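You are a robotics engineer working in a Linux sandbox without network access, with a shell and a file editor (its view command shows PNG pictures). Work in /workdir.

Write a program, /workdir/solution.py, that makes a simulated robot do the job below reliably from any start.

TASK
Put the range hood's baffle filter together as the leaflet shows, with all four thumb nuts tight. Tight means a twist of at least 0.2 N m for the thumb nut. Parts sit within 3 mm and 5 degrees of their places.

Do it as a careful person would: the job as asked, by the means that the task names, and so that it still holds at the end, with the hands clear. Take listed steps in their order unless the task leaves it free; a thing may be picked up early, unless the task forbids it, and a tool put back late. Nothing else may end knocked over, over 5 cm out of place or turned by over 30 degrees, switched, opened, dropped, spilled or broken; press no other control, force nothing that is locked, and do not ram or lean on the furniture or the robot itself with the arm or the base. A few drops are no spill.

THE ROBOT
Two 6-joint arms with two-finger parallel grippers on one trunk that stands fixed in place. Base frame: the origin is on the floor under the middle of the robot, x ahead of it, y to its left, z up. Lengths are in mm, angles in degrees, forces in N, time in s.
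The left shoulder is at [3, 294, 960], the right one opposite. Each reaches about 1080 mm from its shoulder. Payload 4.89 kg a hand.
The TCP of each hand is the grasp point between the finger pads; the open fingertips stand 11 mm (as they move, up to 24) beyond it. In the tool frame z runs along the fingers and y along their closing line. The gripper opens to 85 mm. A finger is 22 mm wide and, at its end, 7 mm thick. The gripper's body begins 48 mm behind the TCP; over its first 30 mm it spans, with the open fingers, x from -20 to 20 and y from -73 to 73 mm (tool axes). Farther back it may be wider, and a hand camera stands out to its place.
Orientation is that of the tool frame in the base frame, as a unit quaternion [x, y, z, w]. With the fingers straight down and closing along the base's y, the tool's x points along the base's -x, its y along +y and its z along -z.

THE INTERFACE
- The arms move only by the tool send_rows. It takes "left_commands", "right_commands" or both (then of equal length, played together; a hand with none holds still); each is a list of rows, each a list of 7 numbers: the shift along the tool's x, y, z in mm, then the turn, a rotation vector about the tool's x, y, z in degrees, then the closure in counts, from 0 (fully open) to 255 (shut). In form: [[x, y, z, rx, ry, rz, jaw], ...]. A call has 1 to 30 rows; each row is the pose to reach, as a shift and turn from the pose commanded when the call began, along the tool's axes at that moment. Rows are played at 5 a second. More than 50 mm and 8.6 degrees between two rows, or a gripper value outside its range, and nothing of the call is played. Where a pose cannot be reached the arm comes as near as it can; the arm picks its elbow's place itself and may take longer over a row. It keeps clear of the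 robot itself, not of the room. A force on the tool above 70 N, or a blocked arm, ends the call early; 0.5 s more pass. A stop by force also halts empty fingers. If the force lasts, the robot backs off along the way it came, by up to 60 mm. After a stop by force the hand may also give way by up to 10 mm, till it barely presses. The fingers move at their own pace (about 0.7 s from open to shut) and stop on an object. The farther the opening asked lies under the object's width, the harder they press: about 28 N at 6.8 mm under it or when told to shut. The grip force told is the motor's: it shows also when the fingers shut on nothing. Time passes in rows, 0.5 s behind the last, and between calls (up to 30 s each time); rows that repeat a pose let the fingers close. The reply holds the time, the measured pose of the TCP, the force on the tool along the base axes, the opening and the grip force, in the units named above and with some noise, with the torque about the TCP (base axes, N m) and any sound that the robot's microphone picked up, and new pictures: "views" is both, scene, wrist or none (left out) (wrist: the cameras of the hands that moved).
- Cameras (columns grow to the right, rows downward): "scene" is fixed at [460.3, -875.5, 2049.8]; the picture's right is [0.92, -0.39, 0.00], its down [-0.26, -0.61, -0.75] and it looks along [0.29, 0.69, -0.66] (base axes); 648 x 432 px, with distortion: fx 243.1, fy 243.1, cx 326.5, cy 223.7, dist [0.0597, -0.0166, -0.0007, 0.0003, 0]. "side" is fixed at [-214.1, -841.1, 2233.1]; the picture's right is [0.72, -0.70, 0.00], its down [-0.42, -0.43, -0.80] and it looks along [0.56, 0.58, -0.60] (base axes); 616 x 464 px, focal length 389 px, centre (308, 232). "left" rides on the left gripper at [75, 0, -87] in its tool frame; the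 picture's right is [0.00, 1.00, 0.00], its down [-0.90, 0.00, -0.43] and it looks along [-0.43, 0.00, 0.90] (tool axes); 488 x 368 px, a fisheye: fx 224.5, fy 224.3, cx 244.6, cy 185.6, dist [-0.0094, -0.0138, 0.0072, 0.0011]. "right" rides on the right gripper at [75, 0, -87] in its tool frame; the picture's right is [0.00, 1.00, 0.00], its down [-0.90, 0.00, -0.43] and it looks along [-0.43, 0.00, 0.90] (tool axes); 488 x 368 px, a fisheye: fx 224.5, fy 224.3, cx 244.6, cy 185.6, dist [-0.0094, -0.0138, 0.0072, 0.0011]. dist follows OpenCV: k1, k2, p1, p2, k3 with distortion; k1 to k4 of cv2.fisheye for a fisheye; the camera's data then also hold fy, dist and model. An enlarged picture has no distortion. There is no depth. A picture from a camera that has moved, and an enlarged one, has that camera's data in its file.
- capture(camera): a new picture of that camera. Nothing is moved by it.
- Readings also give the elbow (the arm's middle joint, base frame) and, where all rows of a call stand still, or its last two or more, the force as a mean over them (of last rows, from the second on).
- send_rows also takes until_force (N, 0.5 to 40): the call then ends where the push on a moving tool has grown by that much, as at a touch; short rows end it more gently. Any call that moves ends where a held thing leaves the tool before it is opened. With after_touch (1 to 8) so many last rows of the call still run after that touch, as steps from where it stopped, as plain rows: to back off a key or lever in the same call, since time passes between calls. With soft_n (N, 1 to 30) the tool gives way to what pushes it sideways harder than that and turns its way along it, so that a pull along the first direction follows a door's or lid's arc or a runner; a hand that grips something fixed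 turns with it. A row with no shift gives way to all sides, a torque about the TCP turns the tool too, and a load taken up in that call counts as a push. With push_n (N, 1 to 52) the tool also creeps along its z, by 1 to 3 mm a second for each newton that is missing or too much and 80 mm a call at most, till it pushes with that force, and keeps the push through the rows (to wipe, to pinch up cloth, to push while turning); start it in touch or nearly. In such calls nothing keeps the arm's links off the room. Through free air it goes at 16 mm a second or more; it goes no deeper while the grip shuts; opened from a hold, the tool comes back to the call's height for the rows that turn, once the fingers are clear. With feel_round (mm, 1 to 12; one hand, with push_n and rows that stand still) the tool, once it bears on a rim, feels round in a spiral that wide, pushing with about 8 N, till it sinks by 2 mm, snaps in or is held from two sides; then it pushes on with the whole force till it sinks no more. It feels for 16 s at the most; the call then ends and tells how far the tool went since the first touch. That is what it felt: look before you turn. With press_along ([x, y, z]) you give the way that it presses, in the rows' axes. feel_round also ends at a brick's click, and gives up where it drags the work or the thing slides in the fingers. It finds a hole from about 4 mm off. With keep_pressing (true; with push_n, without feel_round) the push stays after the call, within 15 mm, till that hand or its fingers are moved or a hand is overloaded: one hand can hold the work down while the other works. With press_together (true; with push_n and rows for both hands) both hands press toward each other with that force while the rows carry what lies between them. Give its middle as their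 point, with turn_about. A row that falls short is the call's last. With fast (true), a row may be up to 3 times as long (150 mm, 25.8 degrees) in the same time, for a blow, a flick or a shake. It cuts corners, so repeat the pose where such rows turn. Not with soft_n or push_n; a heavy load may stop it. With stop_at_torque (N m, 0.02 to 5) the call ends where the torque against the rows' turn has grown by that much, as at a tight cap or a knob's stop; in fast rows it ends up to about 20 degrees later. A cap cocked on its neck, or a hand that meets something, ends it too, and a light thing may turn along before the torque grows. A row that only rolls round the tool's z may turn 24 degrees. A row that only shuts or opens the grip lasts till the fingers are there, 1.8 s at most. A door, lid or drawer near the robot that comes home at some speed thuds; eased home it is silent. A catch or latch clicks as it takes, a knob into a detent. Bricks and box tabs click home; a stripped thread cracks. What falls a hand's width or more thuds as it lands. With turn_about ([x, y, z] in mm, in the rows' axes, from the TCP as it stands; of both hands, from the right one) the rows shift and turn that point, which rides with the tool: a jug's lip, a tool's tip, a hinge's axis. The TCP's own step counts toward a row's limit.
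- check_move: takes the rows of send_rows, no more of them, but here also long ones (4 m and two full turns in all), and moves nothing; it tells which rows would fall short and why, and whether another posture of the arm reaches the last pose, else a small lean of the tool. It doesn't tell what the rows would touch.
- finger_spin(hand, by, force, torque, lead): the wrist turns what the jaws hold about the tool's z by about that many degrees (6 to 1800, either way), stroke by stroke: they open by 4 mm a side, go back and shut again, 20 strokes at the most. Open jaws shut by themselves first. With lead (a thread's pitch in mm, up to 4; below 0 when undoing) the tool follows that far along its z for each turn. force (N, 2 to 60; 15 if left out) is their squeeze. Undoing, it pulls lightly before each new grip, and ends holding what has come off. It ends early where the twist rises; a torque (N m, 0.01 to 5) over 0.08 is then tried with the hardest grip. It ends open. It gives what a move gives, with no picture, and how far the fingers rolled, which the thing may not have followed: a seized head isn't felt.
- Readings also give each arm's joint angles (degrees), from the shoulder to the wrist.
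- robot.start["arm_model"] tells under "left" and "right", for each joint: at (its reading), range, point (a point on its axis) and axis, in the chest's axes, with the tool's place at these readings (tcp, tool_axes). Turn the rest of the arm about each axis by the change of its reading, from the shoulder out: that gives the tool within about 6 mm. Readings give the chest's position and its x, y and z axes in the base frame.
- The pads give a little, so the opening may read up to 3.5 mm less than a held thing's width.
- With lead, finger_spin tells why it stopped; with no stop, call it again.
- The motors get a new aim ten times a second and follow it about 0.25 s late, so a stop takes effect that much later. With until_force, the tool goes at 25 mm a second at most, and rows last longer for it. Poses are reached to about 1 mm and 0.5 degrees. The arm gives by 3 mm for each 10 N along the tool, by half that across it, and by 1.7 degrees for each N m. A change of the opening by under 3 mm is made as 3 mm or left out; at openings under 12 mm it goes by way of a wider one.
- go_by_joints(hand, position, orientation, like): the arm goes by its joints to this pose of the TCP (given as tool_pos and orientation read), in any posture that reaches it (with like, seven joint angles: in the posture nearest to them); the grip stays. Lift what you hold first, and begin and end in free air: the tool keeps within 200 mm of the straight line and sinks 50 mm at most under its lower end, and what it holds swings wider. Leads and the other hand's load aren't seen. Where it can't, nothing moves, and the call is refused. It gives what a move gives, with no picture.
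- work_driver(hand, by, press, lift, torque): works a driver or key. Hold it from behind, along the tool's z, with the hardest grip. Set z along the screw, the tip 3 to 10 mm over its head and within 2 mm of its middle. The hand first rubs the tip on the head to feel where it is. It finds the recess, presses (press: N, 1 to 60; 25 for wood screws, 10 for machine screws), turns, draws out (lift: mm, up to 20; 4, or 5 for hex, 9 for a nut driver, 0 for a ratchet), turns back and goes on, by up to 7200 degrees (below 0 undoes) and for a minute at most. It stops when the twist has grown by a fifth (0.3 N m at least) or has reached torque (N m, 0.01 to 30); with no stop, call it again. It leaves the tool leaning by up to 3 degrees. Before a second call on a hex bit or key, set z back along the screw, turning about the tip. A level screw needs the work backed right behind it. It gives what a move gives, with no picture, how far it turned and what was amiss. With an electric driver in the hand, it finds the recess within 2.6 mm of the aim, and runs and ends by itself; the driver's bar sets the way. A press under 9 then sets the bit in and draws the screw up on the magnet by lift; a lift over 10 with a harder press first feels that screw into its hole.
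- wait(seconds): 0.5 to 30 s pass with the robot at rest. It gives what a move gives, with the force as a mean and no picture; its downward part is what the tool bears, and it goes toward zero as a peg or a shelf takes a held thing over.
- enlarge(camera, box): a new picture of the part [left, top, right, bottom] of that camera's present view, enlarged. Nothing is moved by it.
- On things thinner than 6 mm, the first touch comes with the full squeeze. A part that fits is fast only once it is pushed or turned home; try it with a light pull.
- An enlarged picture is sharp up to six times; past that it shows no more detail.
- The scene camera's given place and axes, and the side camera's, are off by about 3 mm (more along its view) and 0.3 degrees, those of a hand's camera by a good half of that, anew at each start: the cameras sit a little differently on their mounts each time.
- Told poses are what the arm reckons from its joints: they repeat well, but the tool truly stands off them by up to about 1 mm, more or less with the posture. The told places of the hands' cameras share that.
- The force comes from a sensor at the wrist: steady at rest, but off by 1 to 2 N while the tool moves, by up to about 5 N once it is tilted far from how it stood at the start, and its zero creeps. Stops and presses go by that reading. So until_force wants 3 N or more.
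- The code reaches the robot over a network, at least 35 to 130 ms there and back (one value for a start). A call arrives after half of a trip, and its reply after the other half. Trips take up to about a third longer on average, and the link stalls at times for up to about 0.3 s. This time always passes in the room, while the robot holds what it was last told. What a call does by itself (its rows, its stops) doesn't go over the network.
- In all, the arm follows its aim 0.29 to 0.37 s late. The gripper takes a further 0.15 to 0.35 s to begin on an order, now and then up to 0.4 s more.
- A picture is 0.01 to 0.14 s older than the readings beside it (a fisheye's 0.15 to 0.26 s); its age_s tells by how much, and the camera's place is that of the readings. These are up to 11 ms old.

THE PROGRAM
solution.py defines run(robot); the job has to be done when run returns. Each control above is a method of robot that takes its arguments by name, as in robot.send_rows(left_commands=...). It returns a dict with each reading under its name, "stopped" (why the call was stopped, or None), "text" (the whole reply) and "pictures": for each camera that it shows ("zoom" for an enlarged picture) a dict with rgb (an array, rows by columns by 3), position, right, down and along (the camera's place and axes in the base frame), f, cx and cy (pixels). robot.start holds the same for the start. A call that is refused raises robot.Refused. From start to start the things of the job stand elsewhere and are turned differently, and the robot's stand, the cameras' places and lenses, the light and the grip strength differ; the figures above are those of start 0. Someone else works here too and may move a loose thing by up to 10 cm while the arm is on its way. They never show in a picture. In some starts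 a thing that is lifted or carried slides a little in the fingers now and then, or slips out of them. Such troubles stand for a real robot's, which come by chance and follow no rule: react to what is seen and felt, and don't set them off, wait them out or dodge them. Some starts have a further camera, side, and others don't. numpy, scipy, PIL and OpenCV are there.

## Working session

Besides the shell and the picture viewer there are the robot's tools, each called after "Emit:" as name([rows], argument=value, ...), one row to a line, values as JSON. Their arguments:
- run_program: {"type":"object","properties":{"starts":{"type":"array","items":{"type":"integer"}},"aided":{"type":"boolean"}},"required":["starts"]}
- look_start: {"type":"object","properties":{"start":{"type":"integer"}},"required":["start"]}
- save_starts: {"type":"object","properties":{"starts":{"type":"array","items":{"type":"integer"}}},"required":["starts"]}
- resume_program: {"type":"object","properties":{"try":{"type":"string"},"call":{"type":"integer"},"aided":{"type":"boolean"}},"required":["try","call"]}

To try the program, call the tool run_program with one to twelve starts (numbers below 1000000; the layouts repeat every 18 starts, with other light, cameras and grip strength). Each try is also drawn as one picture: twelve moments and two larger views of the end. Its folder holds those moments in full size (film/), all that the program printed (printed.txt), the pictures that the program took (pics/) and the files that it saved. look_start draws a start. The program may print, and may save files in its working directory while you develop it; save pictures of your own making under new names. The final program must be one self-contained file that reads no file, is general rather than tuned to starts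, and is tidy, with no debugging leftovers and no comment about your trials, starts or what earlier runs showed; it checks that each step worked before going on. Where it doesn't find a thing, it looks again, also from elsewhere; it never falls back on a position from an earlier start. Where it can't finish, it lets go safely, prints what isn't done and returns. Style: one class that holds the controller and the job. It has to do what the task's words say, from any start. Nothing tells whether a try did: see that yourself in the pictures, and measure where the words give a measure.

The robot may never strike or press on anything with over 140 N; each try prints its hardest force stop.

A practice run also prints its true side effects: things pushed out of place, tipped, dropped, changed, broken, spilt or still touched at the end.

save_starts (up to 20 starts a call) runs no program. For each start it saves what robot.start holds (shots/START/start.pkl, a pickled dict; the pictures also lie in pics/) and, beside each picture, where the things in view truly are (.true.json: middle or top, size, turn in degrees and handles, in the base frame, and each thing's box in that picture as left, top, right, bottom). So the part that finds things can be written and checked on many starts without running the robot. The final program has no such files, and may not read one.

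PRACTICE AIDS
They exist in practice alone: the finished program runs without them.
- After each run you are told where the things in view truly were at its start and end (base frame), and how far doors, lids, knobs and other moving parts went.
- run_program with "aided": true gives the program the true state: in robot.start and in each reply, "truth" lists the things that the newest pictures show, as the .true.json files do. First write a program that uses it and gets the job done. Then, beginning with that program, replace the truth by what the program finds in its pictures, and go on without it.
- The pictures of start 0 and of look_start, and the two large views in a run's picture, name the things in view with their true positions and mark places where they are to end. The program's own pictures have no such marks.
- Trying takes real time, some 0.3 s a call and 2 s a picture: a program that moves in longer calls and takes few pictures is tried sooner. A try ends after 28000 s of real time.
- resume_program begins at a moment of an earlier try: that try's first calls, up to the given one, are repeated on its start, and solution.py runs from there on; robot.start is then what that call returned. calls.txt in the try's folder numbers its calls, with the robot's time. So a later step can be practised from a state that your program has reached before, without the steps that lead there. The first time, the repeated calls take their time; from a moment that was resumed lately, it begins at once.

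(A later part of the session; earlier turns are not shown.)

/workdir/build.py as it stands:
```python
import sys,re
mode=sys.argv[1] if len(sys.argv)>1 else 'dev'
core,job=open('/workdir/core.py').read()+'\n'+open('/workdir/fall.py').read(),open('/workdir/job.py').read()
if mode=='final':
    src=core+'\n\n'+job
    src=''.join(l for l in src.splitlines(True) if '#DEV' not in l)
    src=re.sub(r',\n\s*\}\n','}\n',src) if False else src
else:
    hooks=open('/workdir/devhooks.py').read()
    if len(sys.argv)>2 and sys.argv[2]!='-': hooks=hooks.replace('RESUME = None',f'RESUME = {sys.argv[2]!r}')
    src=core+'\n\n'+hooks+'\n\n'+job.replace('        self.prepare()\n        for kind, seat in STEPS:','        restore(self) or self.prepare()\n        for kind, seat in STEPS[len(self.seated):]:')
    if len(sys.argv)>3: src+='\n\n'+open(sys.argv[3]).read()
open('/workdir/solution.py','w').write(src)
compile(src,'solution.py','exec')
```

Emit:
run_program(starts=[37,47,50,56,59,60,63,66], aided=true)

```text
start 37: the program ran to its end; ended at 1404 s after 370 calls; force stops 0; side effects: none; picture: runs/037_start37/film.png
truly, at the start (base frame, mm): filter frame middle [812.0, -198.0, 763.0], turned -91.0 degrees; grease trough middle [735.0, 6.0, 747.0], turned -91.0 degrees; grease trough middle [714.0, 101.0, 747.0], turned -101.0 degrees; grease trough middle [677.0, 180.0, 747.0], turned -84.0 degrees; grease trough middle [906.0, 176.0, 747.0], turned -75.0 degrees; grease trough middle [905.0, 82.0, 747.0], turned -95.0 degrees; baffle cover middle [694.0, -386.0, 747.0], turned -88.0 degrees; baffle cover middle [753.0, -477.0, 747.0], turned -115.0 degrees; baffle cover middle [908.0, -382.0, 747.0], turned -82.0 degrees; baffle cover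 middle [920.0, -593.0, 747.0], turned 91.0 degrees; clamp bar middle [606.0, -98.0, 744.0], turned 88.0 degrees; clamp bar middle [693.0, -183.0, 744.0], turned -90.0 degrees; thumb nut middle [713.0, -560.0, 748.0], turned -18.0 degrees; thumb nut middle [649.0, -296.0, 748.0], turned -14.0 degrees; thumb nut middle [1047.0, -470.0, 748.0], turned 70.0 degrees; thumb nut middle [641.0, -575.0, 748.0], turned -21.0 degrees
truly, at the end (base frame, mm): filter frame middle [810.0, -199.0, 763.0], turned -91.0 degrees; grease trough middle [809.0, -290.0, 752.0], turned -91.0 degrees; grease trough middle [809.0, -245.0, 752.0], turned -91.0 degrees; grease trough middle [810.0, -199.0, 752.0], turned -91.0 degrees; grease trough middle [812.0, -106.0, 752.0], turned -91.0 degrees; grease trough middle [811.0, -152.0, 752.0], turned -91.0 degrees; baffle cover middle [811.0, -175.0, 760.0], turned -91.0 degrees; baffle cover middle [810.0, -222.0, 760.0], turned -92.0 degrees; baffle cover middle [811.0, -130.0, 760.0], turned -91.0 degrees; baffle cover middle [808.0, -268.0, 760.0], turned 89.0 degrees; clamp bar middle [866.0, -195.0, 775.0], turned 89.0 degrees; clamp bar middle [742.0, -197.0, 771.0], turned -92.0 degrees; thumb nut middle [713.0, -560.0, 748.0], turned -18.0 degrees; thumb nut middle [649.0, -296.0, 748.0], turned -14.0 degrees; thumb nut middle [1047.0, -470.0, 748.0], turned 70.0 degrees; thumb nut middle [641.0, -575.0, 748.0], turned -21.0 degrees
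A trough is not where it should be; looking for it.
A trough is not where it should be; looking for it.
A trough is not where it should be; looking for it.
A trough is not where it should be; looking for it.
A bar is not where it should be; looking for it.
Stopped: a bar that slipped from the fingers was not got back
Not done: 1 x bar, 4 x nut still to be fitted.

start 47: the program ran to its end; ended at 2686 s after 785 calls; force stops 0; side effects: none; picture: runs/037_start47/film.png
truly, at the start (base frame, mm): filter frame middle [804.0, -193.0, 763.0], turned -85.0 degrees; grease trough middle [696.0, -4.0, 747.0], turned -88.0 degrees; grease trough middle [740.0, 89.0, 747.0], turned -96.0 degrees; grease trough middle [742.0, 182.0, 747.0], turned -104.0 degrees; grease trough middle [893.0, -7.0, 747.0], turned -93.0 degrees; grease trough middle [979.0, 127.0, 747.0], turned 106.0 degrees; baffle cover middle [710.0, -375.0, 747.0], turned -91.0 degrees; baffle cover middle [759.0, -486.0, 747.0], turned -84.0 degrees; baffle cover middle [898.0, -382.0, 747.0], turned -97.0 degrees; baffle cover middle [950.0, -507.0, 747.0], turned 85.0 degrees; clamp bar middle [654.0, -194.0, 744.0], turned -92.0 degrees; clamp bar middle [601.0, -232.0, 744.0], turned -93.0 degrees; thumb nut middle [634.0, -434.0, 748.0], turned -112.0 degrees; thumb nut middle [853.0, -586.0, 748.0], turned -25.0 degrees; thumb nut middle [729.0, -564.0, 748.0], turned 75.0 degrees; thumb nut middle [1069.0, -565.0, 748.0], turned 76.0 degrees
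truly, at the end (base frame, mm): filter frame middle [802.0, -191.0, 763.0], turned -85.0 degrees; grease trough middle [810.0, -283.0, 752.0], turned -85.0 degrees; grease trough middle [806.0, -237.0, 752.0], turned -85.0 degrees; grease trough middle [797.0, -146.0, 752.0], turned -85.0 degrees; grease trough middle [802.0, -192.0, 752.0], turned -85.0 degrees; grease trough middle [794.0, -99.0, 752.0], turned 95.0 degrees; baffle cover middle [796.0, -123.0, 759.0], turned -85.0 degrees; baffle cover middle [804.0, -213.0, 759.0], turned -85.0 degrees; baffle cover middle [799.0, -169.0, 759.0], turned -85.0 degrees; baffle cover middle [807.0, -260.0, 759.0], turned 95.0 degrees; clamp bar middle [734.0, -197.0, 771.0], turned -85.0 degrees; clamp bar middle [870.0, -185.0, 771.0], turned -85.0 degrees; thumb nut middle [859.0, -64.0, 783.0], turned -141.0 degrees; thumb nut middle [724.0, -75.0, 783.0], turned 29.0 degrees; thumb nut middle [744.0, -319.0, 783.0], turned 47.0 degrees; thumb nut middle [880.0, -308.0, 783.0], turned -123.0 degrees
A trough is not where it should be; looking for it.
A trough is not where it should be; looking for it.
A trough is not where it should be; looking for it.
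A trough is not where it should be; looking for it.
A trough is not where it should be; looking for it.
A trough is not where it should be; looking for it.
A cover is not where it should be; looking for it.
A cover is not where it should be; looking for it.
A thumb nut is on its seat, tightened to 0.42 N m.
A thumb nut is on its seat, tightened to 0.42 N m.
A nut is not where it should be; looking for it.
A thumb nut is on its seat, tightened to 0.42 N m.
A nut is not where it should be; looking for it.
A thumb nut is on its seat, tightened to 0.42 N m.
The filter is put together, and all four nuts are tight.

start 50: the program ran to its end; ended at 2115 s after 678 calls; force stops 0; side effects: none; picture: runs/037_start50/film.png
truly, at the start (base frame, mm): filter frame middle [840.0, -190.0, 763.0], turned -80.0 degrees; grease trough middle [685.0, -1.0, 747.0], turned -95.0 degrees; grease trough middle [678.0, 66.0, 747.0], turned -92.0 degrees; grease trough middle [685.0, 191.0, 747.0], turned -86.0 degrees; grease trough middle [934.0, 148.0, 747.0], turned -70.0 degrees; grease trough middle [878.0, -1.0, 747.0], turned -93.0 degrees; baffle cover middle [689.0, -379.0, 747.0], turned -92.0 degrees; baffle cover middle [709.0, -486.0, 747.0], turned 137.0 degrees; baffle cover middle [897.0, -376.0, 747.0], turned -91.0 degrees; baffle cover middle [961.0, -456.0, 747.0], turned -67.0 degrees; clamp bar middle [649.0, -187.0, 744.0], turned -95.0 degrees; clamp bar middle [701.0, -176.0, 744.0], turned -88.0 degrees; thumb nut middle [848.0, -580.0, 748.0], turned 87.0 degrees; thumb nut middle [827.0, -497.0, 748.0], turned -53.0 degrees; thumb nut middle [746.0, -591.0, 748.0], turned 10.0 degrees; thumb nut middle [902.0, -564.0, 748.0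], turned -143.0 degrees
truly, at the end (base frame, mm): filter frame middle [832.0, -191.0, 763.0], turned -78.0 degrees; grease trough middle [851.0, -281.0, 752.0], turned -78.0 degrees; grease trough middle [831.0, -191.0, 752.0], turned -78.0 degrees; grease trough middle [823.0, -146.0, 752.0], turned -78.0 degrees; grease trough middle [813.0, -101.0, 752.0], turned -78.0 degrees; grease trough middle [841.0, -236.0, 752.0], turned -78.0 degrees; baffle cover middle [827.0, -168.0, 759.0], turned -79.0 degrees; baffle cover middle [845.0, -258.0, 759.0], turned 102.0 degrees; baffle cover middle [817.0, -123.0, 759.0], turned -78.0 degrees; baffle cover middle [836.0, -214.0, 759.0], turned -78.0 degrees; clamp bar middle [898.0, -177.0, 771.0], turned -78.0 degrees; clamp bar middle [765.0, -204.0, 771.0], turned -78.0 degrees; thumb nut middle [741.0, -84.0, 783.0], turned 94.0 degrees; thumb nut middle [874.0, -57.0, 783.0], turned -76.0 degrees; thumb nut middle [790.0, -324.0, 783.0], turned -12.0 degrees; thumb nut middle [923.0, -297.0, 783.0], turned -148.0 degrees
A trough is not where it should be; looking for it.
A trough is not where it should be; looking for it.
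A cover is not where it should be; looking for it.
A bar is not where it should be; looking for it.
A thumb nut is on its seat, tightened to 0.42 N m.
A thumb nut is on its seat, tightened to 0.42 N m.
A nut is not where it should be; looking for it.
A thumb nut is on its seat, tightened to 0.42 N m.
A nut is not where it should be; looking for it.
A nut is not where it should be; looking for it.
A thumb nut is on its seat, tightened to 0.42 N m.
The filter is put together, and all four nuts are tight.

start 56: the program ran to its end; ended at 2239 s after 686 calls; force stops 0; side effects: none; picture: runs/037_start56/film.png
truly, at the start (base frame, mm): filter frame middle [886.0, -241.0, 763.0], turned -95.0 degrees; grease trough middle [773.0, -61.0, 747.0], turned -88.0 degrees; grease trough middle [750.0, 41.0, 747.0], turned -107.0 degrees; grease trough middle [858.0, 139.0, 747.0], turned 90.0 degrees; grease trough middle [941.0, -25.0, 747.0], turned -92.0 degrees; grease trough middle [1008.0, 59.0, 747.0], turned 91.0 degrees; baffle cover middle [760.0, -425.0, 747.0], turned -91.0 degrees; baffle cover middle [743.0, -508.0, 747.0], turned -88.0 degrees; baffle cover middle [962.0, -423.0, 747.0], turned -89.0 degrees; baffle cover middle [885.0, -564.0, 747.0], turned -172.0 degrees; clamp bar middle [699.0, -251.0, 744.0], turned -96.0 degrees; clamp bar middle [747.0, -247.0, 744.0], turned -90.0 degrees; thumb nut middle [997.0, -628.0, 748.0], turned 80.0 degrees; thumb nut middle [706.0, -619.0, 748.0], turned -163.0 degrees; thumb nut middle [717.0, -570.0, 748.0], turned -101.0 degrees; thumb nut middle [810.0, -566.0, 748.0], turned -171.0 degrees
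truly, at the end (base frame, mm): filter frame middle [852.0, -246.0, 763.0], turned -82.0 degrees; grease trough middle [864.0, -338.0, 752.0], turned -82.0 degrees; grease trough middle [858.0, -292.0, 752.0], turned -82.0 degrees; grease trough middle [846.0, -200.0, 752.0], turned 97.0 degrees; grease trough middle [851.0, -246.0, 752.0], turned -82.0 degrees; grease trough middle [840.0, -155.0, 752.0], turned 98.0 degrees; baffle cover middle [843.0, -177.0, 759.0], turned -83.0 degrees; baffle cover middle [855.0, -269.0, 759.0], turned -83.0 degrees; baffle cover middle [849.0, -223.0, 759.0], turned -83.0 degrees; baffle cover middle [862.0, -314.0, 759.0], turned -82.0 degrees; clamp bar middle [919.0, -238.0, 771.0], turned -82.0 degrees; clamp bar middle [784.0, -256.0, 771.0], turned -82.0 degrees; thumb nut middle [935.0, -359.0, 783.0], turned -66.0 degrees; thumb nut middle [768.0, -134.0, 783.0], turned 165.0 degrees; thumb nut middle [801.0, -377.0, 783.0], turned -131.0 degrees; thumb nut middle [903.0, -116.0, 783.0], turned 164.0 degrees
A trough is not where it should be; looking for it.
A trough is not where it should be; looking for it.
A trough is not where it should be; looking for it.
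A cover is not where it should be; looking for it.
A cover is not where it should be; looking for it.
A thumb nut is on its seat, tightened to 0.42 N m.
A thumb nut is on its seat, tightened to 0.36 N m.
A nut is not where it should be; looking for it.
A thumb nut is on its seat, tightened to 0.42 N m.
A nut is not where it should be; looking for it.
A thumb nut is on its seat, tightened to 0.42 N m.
The filter is put together, and all four nuts are tight.

start 59: the program ran to its end; ended at 2152 s after 681 calls; force stops 0; side effects: none; picture: runs/037_start59/film.png
truly, at the start (base frame, mm): filter frame middle [847.0, -175.0, 763.0], turned -89.0 degrees; grease trough middle [724.0, -2.0, 747.0], turned -87.0 degrees; grease trough middle [710.0, 62.0, 747.0], turned -92.0 degrees; grease trough middle [704.0, 133.0, 747.0], turned -98.0 degrees; grease trough middle [959.0, 99.0, 747.0], turned -179.0 degrees; grease trough middle [865.0, 110.0, 747.0], turned 24.0 degrees; baffle cover middle [776.0, -377.0, 747.0], turned -89.0 degrees; baffle cover middle [781.0, -454.0, 747.0], turned -88.0 degrees; baffle cover middle [805.0, -529.0, 747.0], turned 85.0 degrees; baffle cover middle [993.0, -497.0, 747.0], turned 58.0 degrees; clamp bar middle [620.0, -198.0, 744.0], turned -90.0 degrees; clamp bar middle [692.0, -203.0, 744.0], turned -100.0 degrees; thumb nut middle [667.0, -409.0, 748.0], turned 170.0 degrees; thumb nut middle [974.0, -378.0, 748.0], turned -93.0 degrees; thumb nut middle [642.0, -526.0, 748.0], turned -37.0 degrees; thumb nut middle [819.0, -589.0, 748.0], turned 7.0 degrees
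truly, at the end (base frame, mm): filter frame middle [824.0, -178.0, 763.0], turned -85.0 degrees; grease trough middle [833.0, -269.0, 752.0], turned -85.0 degrees; grease trough middle [825.0, -178.0, 752.0], turned -85.0 degrees; grease trough middle [829.0, -224.0, 752.0], turned -85.0 degrees; grease trough middle [817.0, -87.0, 752.0], turned 95.0 degrees; grease trough middle [821.0, -133.0, 752.0], turned 95.0 degrees; baffle cover middle [819.0, -109.0, 759.0], turned -85.0 degrees; baffle cover middle [823.0, -155.0, 759.0], turned -85.0 degrees; baffle cover middle [827.0, -201.0, 759.0], turned 95.0 degrees; baffle cover middle [831.0, -246.0, 759.0], turned 95.0 degrees; clamp bar middle [893.0, -172.0, 771.0], turned -85.0 degrees; clamp bar middle [756.0, -185.0, 771.0], turned -85.0 degrees; thumb nut middle [881.0, -50.0, 783.0], turned 139.0 degrees; thumb nut middle [902.0, -294.0, 783.0], turned -139.0 degrees; thumb nut middle [767.0, -306.0, 783.0], turned -66.0 degrees; thumb nut middle [746.0, -62.0, 783.0], turned -27.0 degrees
A trough is not where it should be; looking for it.
A trough is not where it should be; looking for it.
A trough is not where it should be; looking for it.
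A trough is not where it should be; looking for it.
A trough is not where it should be; looking for it.
A cover is not where it should be; looking for it.
A cover is not where it should be; looking for it.
A thumb nut is on its seat, tightened to 0.42 N m.
A thumb nut is on its seat, tightened to 0.42 N m.
A nut is not where it should be; looking for it.
A nut is not where it should be; looking for it.
A thumb nut is on its seat, tightened to 0.42 N m.
A nut is not where it should be; looking for it.
A thumb nut is on its seat, tightened to 0.42 N m.
The filter is put together, and all four nuts are tight.

start 60: the program ran to its end; ended at 1127 s after 221 calls; force stops 0; side effects: none; picture: runs/037_start60/film.png
truly, at the start (base frame, mm): filter frame middle [874.0, -135.0, 763.0], turned -89.0 degrees; grease trough middle [710.0, 45.0, 747.0], turned -89.0 degrees; grease trough middle [682.0, 117.0, 747.0], turned -101.0 degrees; grease trough middle [689.0, 222.0, 747.0], turned 78.0 degrees; grease trough middle [894.0, 51.0, 747.0], turned -86.0 degrees; grease trough middle [1017.0, 149.0, 747.0], turned 83.0 degrees; baffle cover middle [722.0, -325.0, 747.0], turned -91.0 degrees; baffle cover middle [717.0, -385.0, 747.0], turned -85.0 degrees; baffle cover middle [890.0, -325.0, 747.0], turned -88.0 degrees; baffle cover middle [943.0, -401.0, 747.0], turned -106.0 degrees; clamp bar middle [623.0, -135.0, 744.0], turned -88.0 degrees; clamp bar middle [735.0, -150.0, 744.0], turned -86.0 degrees; thumb nut middle [700.0, -448.0, 748.0], turned -10.0 degrees; thumb nut middle [628.0, -527.0, 748.0], turned 112.0 degrees; thumb nut middle [819.0, -446.0, 748.0], turned 129.0 degrees; thumb nut middle [605.0, -354.0,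 748.0], turned 23.0 degrees
truly, at the end (base frame, mm): filter frame middle [873.0, -135.0, 763.0], turned -89.0 degrees; grease trough middle [874.0, -228.0, 752.0], turned -89.0 degrees; grease trough middle [872.0, -135.0, 752.0], turned -89.0 degrees; grease trough middle [873.0, -182.0, 752.0], turned 91.0 degrees; grease trough middle [815.0, 52.0, 747.0], turned -90.0 degrees; grease trough middle [1017.0, 149.0, 747.0], turned 83.0 degrees; baffle cover middle [722.0, -325.0, 747.0], turned -91.0 degrees; baffle cover middle [717.0, -385.0, 747.0], turned -85.0 degrees; baffle cover middle [890.0, -325.0, 747.0], turned -88.0 degrees; baffle cover middle [943.0, -401.0, 747.0], turned -106.0 degrees; clamp bar middle [623.0, -135.0, 744.0], turned -88.0 degrees; clamp bar middle [735.0, -150.0, 744.0], turned -86.0 degrees; thumb nut middle [700.0, -448.0, 748.0], turned -10.0 degrees; thumb nut middle [628.0, -527.0, 748.0], turned 112.0 degrees; thumb nut middle [819.0, -446.0, 748.0], turned 129.0 degrees; thumb nut middle [605.0, -354.0, 748.0], turned 23.0 degrees
A trough is not where it should be; looking for it.
A trough is not where it should be; looking for it.
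Stopped: a trough that slipped from the fingers was not got back
Not done: 2 x trough, 4 x cover, 2 x bar, 4 x nut still to be fitted.

start 63: the program ran to its end; ended at 2257 s after 699 calls; force stops 0; side effects: none; picture: runs/037_start63/film.png
truly, at the start (base frame, mm): filter frame middle [823.0, -190.0, 763.0], turned 97.0 degrees; grease trough middle [691.0, -7.0, 747.0], turned -90.0 degrees; grease trough middle [768.0, 53.0, 747.0], turned -91.0 degrees; grease trough middle [698.0, 167.0, 747.0], turned 54.0 degrees; grease trough middle [890.0, -5.0, 747.0], turned -88.0 degrees; grease trough middle [969.0, 136.0, 747.0], turned 47.0 degrees; baffle cover middle [710.0, -375.0, 747.0], turned -91.0 degrees; baffle cover middle [693.0, -436.0, 747.0], turned -85.0 degrees; baffle cover middle [883.0, -372.0, 747.0], turned -90.0 degrees; baffle cover middle [886.0, -435.0, 747.0], turned -93.0 degrees; clamp bar middle [616.0, -182.0, 744.0], turned -88.0 degrees; clamp bar middle [695.0, -207.0, 744.0], turned -93.0 degrees; thumb nut middle [867.0, -578.0, 748.0], turned 6.0 degrees; thumb nut middle [976.0, -496.0, 748.0], turned -79.0 degrees; thumb nut middle [874.0, -501.0, 748.0], turned 160.0 degrees; thumb nut middle [621.0, -556.0, 748.0], turned 65.0 degrees
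truly, at the end (base frame, mm): filter frame middle [820.0, -192.0, 763.0], turned 96.0 degrees; grease trough middle [830.0, -283.0, 752.0], turned -84.0 degrees; grease trough middle [825.0, -237.0, 752.0], turned -84.0 degrees; grease trough middle [815.0, -146.0, 752.0], turned 96.0 degrees; grease trough middle [819.0, -192.0, 752.0], turned -83.0 degrees; grease trough middle [809.0, -100.0, 752.0], turned 96.0 degrees; baffle cover middle [822.0, -215.0, 759.0], turned -83.0 degrees; baffle cover middle [826.0, -260.0, 759.0], turned -84.0 degrees; baffle cover middle [812.0, -123.0, 759.0], turned -83.0 degrees; baffle cover middle [816.0, -169.0, 759.0], turned -84.0 degrees; clamp bar middle [886.0, -184.0, 771.0], turned -84.0 degrees; clamp bar middle [753.0, -200.0, 771.0], turned -84.0 degrees; thumb nut middle [738.0, -77.0, 783.0], turned 69.0 degrees; thumb nut middle [901.0, -306.0, 783.0], turned -78.0 degrees; thumb nut middle [874.0, -62.0, 783.0], turned 133.0 degrees; thumb nut middle [766.0, -321.0, 783.0], turned 36.0 degrees
A trough is not where it should be; looking for it.
A trough is not where it should be; looking for it.
A cover is not where it should be; looking for it.
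A cover is not where it should be; looking for it.
A bar is not where it should be; looking for it.
A thumb nut is on its seat, tightened to 0.42 N m.
A thumb nut is on its seat, tightened to 0.42 N m.
A nut is not where it should be; looking for it.
A thumb nut is on its seat, tightened to 0.42 N m.
A nut is not where it should be; looking for it.
A thumb nut is on its seat, tightened to 0.42 N m.
The filter is put together, and all four nuts are tight.

start 66: the program ran to its end; ended at 2501 s after 772 calls; force stops 0; side effects: none; picture: runs/037_start66/film.png
truly, at the start (base frame, mm): filter frame middle [823.0, -187.0, 763.0], turned -91.0 degrees; grease trough middle [710.0, -5.0, 747.0], turned -89.0 degrees; grease trough middle [710.0, 62.0, 747.0], turned -92.0 degrees; grease trough middle [700.0, 152.0, 747.0], turned -84.0 degrees; grease trough middle [907.0, -3.0, 747.0], turned -100.0 degrees; grease trough middle [919.0, 107.0, 747.0], turned 96.0 degrees; baffle cover middle [640.0, -309.0, 747.0], turned -180.0 degrees; baffle cover middle [702.0, -431.0, 747.0], turned -94.0 degrees; baffle cover middle [905.0, -384.0, 747.0], turned -88.0 degrees; baffle cover middle [890.0, -469.0, 747.0], turned -85.0 degrees; clamp bar middle [609.0, -60.0, 744.0], turned -92.0 degrees; clamp bar middle [698.0, -187.0, 744.0], turned -88.0 degrees; thumb nut middle [715.0, -492.0, 748.0], turned -134.0 degrees; thumb nut middle [936.0, -531.0, 748.0], turned -85.0 degrees; thumb nut middle [727.0, -359.0, 748.0], turned -5.0 degrees; thumb nut middle [1033.0, -487.0, 748.0], turned -64.0 degrees
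truly, at the end (base frame, mm): filter frame middle [820.0, -189.0, 763.0], turned -92.0 degrees; grease trough middle [817.0, -281.0, 752.0], turned -91.0 degrees; grease trough middle [817.0, -235.0, 752.0], turned -92.0 degrees; grease trough middle [819.0, -188.0, 752.0], turned -92.0 degrees; grease trough middle [821.0, -143.0, 752.0], turned -92.0 degrees; grease trough middle [822.0, -97.0, 752.0], turned 89.0 degrees; baffle cover middle [817.0, -257.0, 759.0], turned -91.0 degrees; baffle cover middle [820.0, -165.0, 759.0], turned -92.0 degrees; baffle cover middle [822.0, -119.0, 759.0], turned -91.0 degrees; baffle cover middle [819.0, -211.0, 759.0], turned -92.0 degrees; clamp bar middle [888.0, -191.0, 771.0], turned -92.0 degrees; clamp bar middle [752.0, -186.0, 771.0], turned -92.0 degrees; thumb nut middle [748.0, -309.0, 783.0], turned -169.0 degrees; thumb nut middle [755.0, -64.0, 783.0], turned -39.0 degrees; thumb nut middle [891.0, -68.0, 783.0], turned -39.0 degrees; thumb nut middle [884.0, -313.0, 783.0], turned -170.0 degrees
A trough is not where it should be; looking for it.
A trough is not where it should be; looking for it.
A trough is not where it should be; looking for it.
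A trough is not where it should be; looking for it.
A cover is not where it should be; looking for it.
A bar is not where it should be; looking for it.
A thumb nut is on its seat, tightened to 0.36 N m.
A thumb nut is on its seat, tightened to 0.36 N m.
A nut is not where it should be; looking for it.
A thumb nut is on its seat, tightened to 0.36 N m.
A nut is not where it should be; looking for it.
A thumb nut is on its seat, tightened to 0.36 N m.
The filter is put together, and all four nuts are tight.
```

```bash
cd /workdir && ls && python3 sm.py 037 && wc -l core.py fall.py job.py devhooks.py build.py
```

```text
an1.py
an2.py
an3.py
an4.py
an5.py
an6.py
an7.py
ba.py
ba2.py
build.py
core.py
dev.py
devhooks.py
e1.py
e2.py
e3.py
explib.py
fall.py
g1.py
g2.py
g3.py
geo1.py
h1.py
job.py
job_consts.py
mont.py
mv.py
old
p.out
pics
runs
s13_4.pkl
s6_11.pkl
shots
sm.py
solution.py
st030.pkl
start0
sv.py
t1.py
t10.py
t11.py
t12.py
t2.py
t3.py
t4.py
t5.py
t6.py
t7.pkl
t7.py
t7a.txt
t7b.pkl
t7b.txt
t7c.txt
t7d.txt
t8.py
t9.py
tr.py
v
vis.py
x1.py
x10.py
x11.py
x12.py
x2.py
x3.py
x4.py
x5.py
x6.py
x7.py
x8.py
x9.py
xlib.py
zz.py
037_start37 |0 p <DROP> F0.27 <t26 e2 th@17> R F0.39 <t0 e0 th@20> TROUBLE@20 p i-0 |1 p d(0.59 0.3,-3.5) <DROP> F0.27 <t27 e1 th@35> R F0.38 <t0 e1 th@38> TROUBLE@38 p i3 |2 p i3 |3 Sr p <DROP> F0.41 <t0 e1 th@61> TROUBLE@61 p STOP@65 F0.42 <t0 e2 th@68> p i3 |4 Sr p i4 |5 p <DROP> |6 p i3 |7 p d(0.7 1.4,-0.2) i2 |8 p <DROP> |9 p d(0.76 -0.3,-1.3) <DROP> |10 p d(0.76 0.0,-2.1) <DROP> f-9.1 f-9.2 F0.27 <t29 e1 br@119> F0.27 <t29 e1 br@122> F0.25 <t29 e2 br@125> F0.29 <t29 e1 br@128> F0.24 <t29 e1 br@131> F0.27 <t29 e1 br@134> F0.28 <t29 e1 br@137> F0.24 <t29 e2 br@140> F0.28 <t29 e1 br@143> F0.25 <t29 e1 br@146> t 1024.2 views 146
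037_start47 |0 p <DROP> f27.5 f23.9 F0.42 <t138 e3 cr@17> R <noretrieve@17> F0.36 <t138 e2 cr@20> R <noretrieve@20> F0.24 <t138 e8 th@23> R STOP@23 <noretrieve@23> F0.31 <t9 e3 th@26> R F0.42 <t0 e2 th@29> TROUBLE@29 p u0.13 <nograsp@32> p STOP@36 F0.41 <t0 e2 th@39> TROUBLE@39 p i0 |1 p <DROP> f15.9 f7.0 F0.27 <t9 e2 th@54> R F0.4 <t0 e2 th@57> TROUBLE@57 p i3 |2 p <DROP> F0.42 <t15 e1 th@72> R F0.39 <t0 e1 th@75> TROUBLE@75 p i2 |3 p STOP@86 F0.34 <t0 e2 th@89> p STOP@92 F0.34 <t0 e2 th@95> p i3 |4 Sr p i5 |5 p <DROP> f3.9 F0.38 <t20 e2 cr@117> R F0.51 <t0 e1 cr@120> TROUBLE@120 p i0 |6 p <DROP> F0.46 <t3 e1 cr@135> R F0.5 <t0 e2 cr@138> TROUBLE@138 p i2 |7 p i3 |8 p d(0.69 1.3,-0.3) i3 |9 p d(0.75 -0.2,-2.2) <DROP> |10 p i1 |11 p i6 |12 p i6 |13 p <DROP> F0.4 <t0 e0 nt@193> R F0.46 <t0 e1 nt@196> TROUBLE@196 p i6 |14 r p <DROP> F0.55 <t180 e1 ut@215> R F0.54 <t0 e1 nt@218> TROUBLE@218 p i6 |15 t 2679.1 views 226
037_start50 |0 p i-0 |1 p <DROP> F0.34 <t16 e1 th@24> R STOP@24 <noretrieve@24> F0.3 <t20 e1 th@27> R F0.39 <t0 e1 th@30> TROUBLE@30 p i4 |2 p i3 |3 p <DROP> F0.37 <t0 e1 th@52> TROUBLE@52 p i4 |4 Sr p <DROP> |5 p i0 |6 p d(0.65 0.2,-4.3) <DROP> |7 p i2 |8 p <DROP> f6.2 f2.8 F0.35 <t20 e1 cr@92> R F0.46 <t0 e1 cr@95> TROUBLE@95 p i3 |9 p d(0.7 -0.1,-1.7) <DROP> f16.0 f4.1 F0.24 <t4 e1 br@110> R F0.37 <t0 e1 br@113> TROUBLE@113 p d(0.73 -0.1,-2.1) i-2 |10 p d(0.72 -0.5,-1.9) <DROP> |11 p i6 |12 p i6 |13 p <DROP> F0.39 <t54 e5 nt@147> TROUBLE@147 p <round 8.2@154> i5 |14 p <nograsp@157> p u0.3 <nograsp@159> p u0.27 <nograsp@161> F0.42 <t32 e2 nt@164> R F0.52 <t0 e1 nt@167> p <DROP> F0.39 <t0 e0 nt@174> R F0.53 <t0 e1 nt@177> TROUBLE@177 p i6 |15 t 2108.5 views 185
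037_start56 |0 p i0 |1 p <DROP> f-7.0 f-6.0 F0.35 <t10 e0 th@24> R F0.41 <t0 e1 th@27> TROUBLE@27 p i3 |2 p <DROP> F0.4 <t9 e1 th@42> R F0.39 <t0 e0 th@45> TROUBLE@45 p i3 |3 p d(0.56 1.2,0.1) <DROP> F0.4 <t0 e1 th@60> TROUBLE@60 p i4 |4 Sr p i4 |5 p <DROP> F0.46 <t12 e0 cr@83> R F0.51 <t0 e1 cr@86> TROUBLE@86 p i0 |6 p i3 |7 p <DROP> F0.53 <t0 e1 cr@108> TROUBLE@108 p i2 |8 p i2 |9 p d(0.75 -0.1,-2.1) i-2 |10 p d(0.73 -0.1,-2.2) i-2 |11 PULL p <round 8.1@144> i5 |12 p i6 |13 p <DROP> F0.44 <t0 e1 nt@159> TROUBLE@159 p i6 |14 r p <DROP> F0.57 <t180 e1 ut@178> R F0.52 <t0 e1 nt@181> TROUBLE@181 p i6 |15 t 2232.3 views 189
037_start59 |0 p <DROP> |1 p u0.07 <nograsp@17> p <DROP> |2 p <DROP> f20.5 f13.0 F0.31 <t22 e1 th@29> R F0.37 <t0 e1 th@32> TROUBLE@32 p STOP@36 F0.42 <t0 e1 th@39> p i3 |3 Sr p i4 |4 Sr p <DROP> F0.42 <t7 e1 th@62> R F0.38 <t0 e3 th@65> TROUBLE@65 p STOP@69 F0.41 <t0 e1 th@72> p STOP@75 F0.41 <t0 e1 th@78> p i3 |5 p <DROP> |6 p i2 |7 p <DROP> F0.49 <t0 e2 cr@104> TROUBLE@104 p i3 |8 p <DROP> F0.46 <t15 e0 cr@119> R F0.49 <t0 e1 cr@122> TROUBLE@122 p i3 |9 p d(0.77 0.1,-1.4) i0 |10 p d(0.73 -0.3,-1.3) i0 |11 PULL p i6 |12 p i6 |13 p STOP@162 F0.54 <t0 e1 nt@165> p <DROP> F0.53 <t0 e2 nt@172> TROUBLE@172 p i6 |14 r p <DROP> F0.54 <t0 e1 nt@191> TROUBLE@191 p i6 |15 t 2145.2 views 199
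037_start60 |0 p i0 |1 p u0.14 <nograsp@19> p <DROP> f21.7 f13.4 F0.24 <t32 e1 th@26> R F0.37 <t0 e1 th@29> TROUBLE@29 p i4 |2 p i4 |3 p <DROP> f16.3 f7.6 F0.25 <t8 e2 th@51> R F0.39 <t0 e1 th@54> F0.19 <t0 e99 None@57> F0.18 <t0 e99 None@70> F0.19 <t0 e99 None@73> F0.19 <t0 e99 None@86> F0.17 <t0 e99 None@89> F0.18 <t0 e99 None@92> F0.17 <t0 e99 None@105> F0.19 <t0 e99 None@108> t 402.0 views 118
037_start63 |0 p i0 |1 p i3 |2 p i3 |3 p <DROP> f20.3 f13.9 F0.22 <t29 e2 th@38> R F0.37 <t0 e1 th@41> TROUBLE@41 p i3 |4 Sr p <DROP> f33.8 f33.8 F0.34 <t90 e0 ce@57> R F0.48 <t180 e1 cr@60> R F0.41 <t0 e1 th@63> TROUBLE@63 p i3 |5 p <DROP> F0.34 <t16 e1 cr@78> R F0.49 <t0 e0 cr@81> TROUBLE@81 p i0 |6 p <DROP> F0.42 <t4 e1 cr@96> R F0.48 <t0 e0 cr@99> TROUBLE@99 p i2 |7 p <DROP> |8 p i2 |9 p d(0.7 -0.5,-2.6) <DROP> |10 p d(0.71 -0.2,-2.6) <DROP> F0.25 <t90 e1 be@131> R F0.36 <t0 e1 br@134> TROUBLE@134 p d(0.71 -0.1,-1.7) i-0 |11 p d(0.63 1.3,-1.6) i4 |12 p d(0.62 0.9,-1.4) i6 |13 p <DROP> F0.39 <t2 e0 nt@163> R F0.46 <t0 e1 nt@166> TROUBLE@166 p i6 |14 r d(0.61 1.4,-1.2) p d(0.65 1.3,-1.7) <DROP> F0.53 <t0 e1 nt@185> TROUBLE@185 p i6 |15 t 2250.3 views 193
037_start66 f1.14 |0 p i-0 |1 p <DROP> f-5.1 f-6.2 F0.31 <t16 e1 th@24> R STOP@24 <noretrieve@24> F0.31 <t16 e1 th@27> R F0.37 <t0 e2 th@30> TROUBLE@30 p i4 |2 p <DROP> f-3.9 f-6.1 F0.28 <t16 e1 th@45> R F0.36 <t0 e3 th@48> TROUBLE@48 p i3 |3 p <DROP> f15.8 f7.6 F0.22 <t8 e4 th@63> R F0.36 <t0 e3 th@66> TROUBLE@66 p STOP@70 F0.37 <t0 e2 th@73> p i3 |4 Sr p i4 |5 p i0 |6 p i3 |7 p <DROP> f11.9 f14.2 F0.4 <t4 e1 cr@109> R F0.45 <t0 e1 cr@112> TROUBLE@112 p i2 |8 p i2 |9 p d(0.7 -0.4,-2.5) i-2 |10 p d(0.7 -0.1,-3.1) <DROP> F0.24 <t0 e0 br@141> R F0.35 <t0 e2 br@144> TROUBLE@144 p d(0.71 -0.3,-2.9) i-3 |11 p d(0.6 0.9,-1.6) i5 |12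 p i6 |13 p <DROP> F0.4 <t0 e1 nt@173> R F0.48 <t0 e0 nt@176> TROUBLE@176 p d(0.48 -1.4,1.0) i6 |14 r p d(0.63 1.3,-0.9) <DROP> F0.54 <t180 e2 ut@195> R F0.52 <t0 e1 nt@198> TROUBLE@198 p d(0.63 0.9,-1.4) i6 |15 t 2494.3 views 206
  544 core.py
  145 fall.py
  865 job.py
   25 devhooks.py
   14 build.py
 1593 total
```

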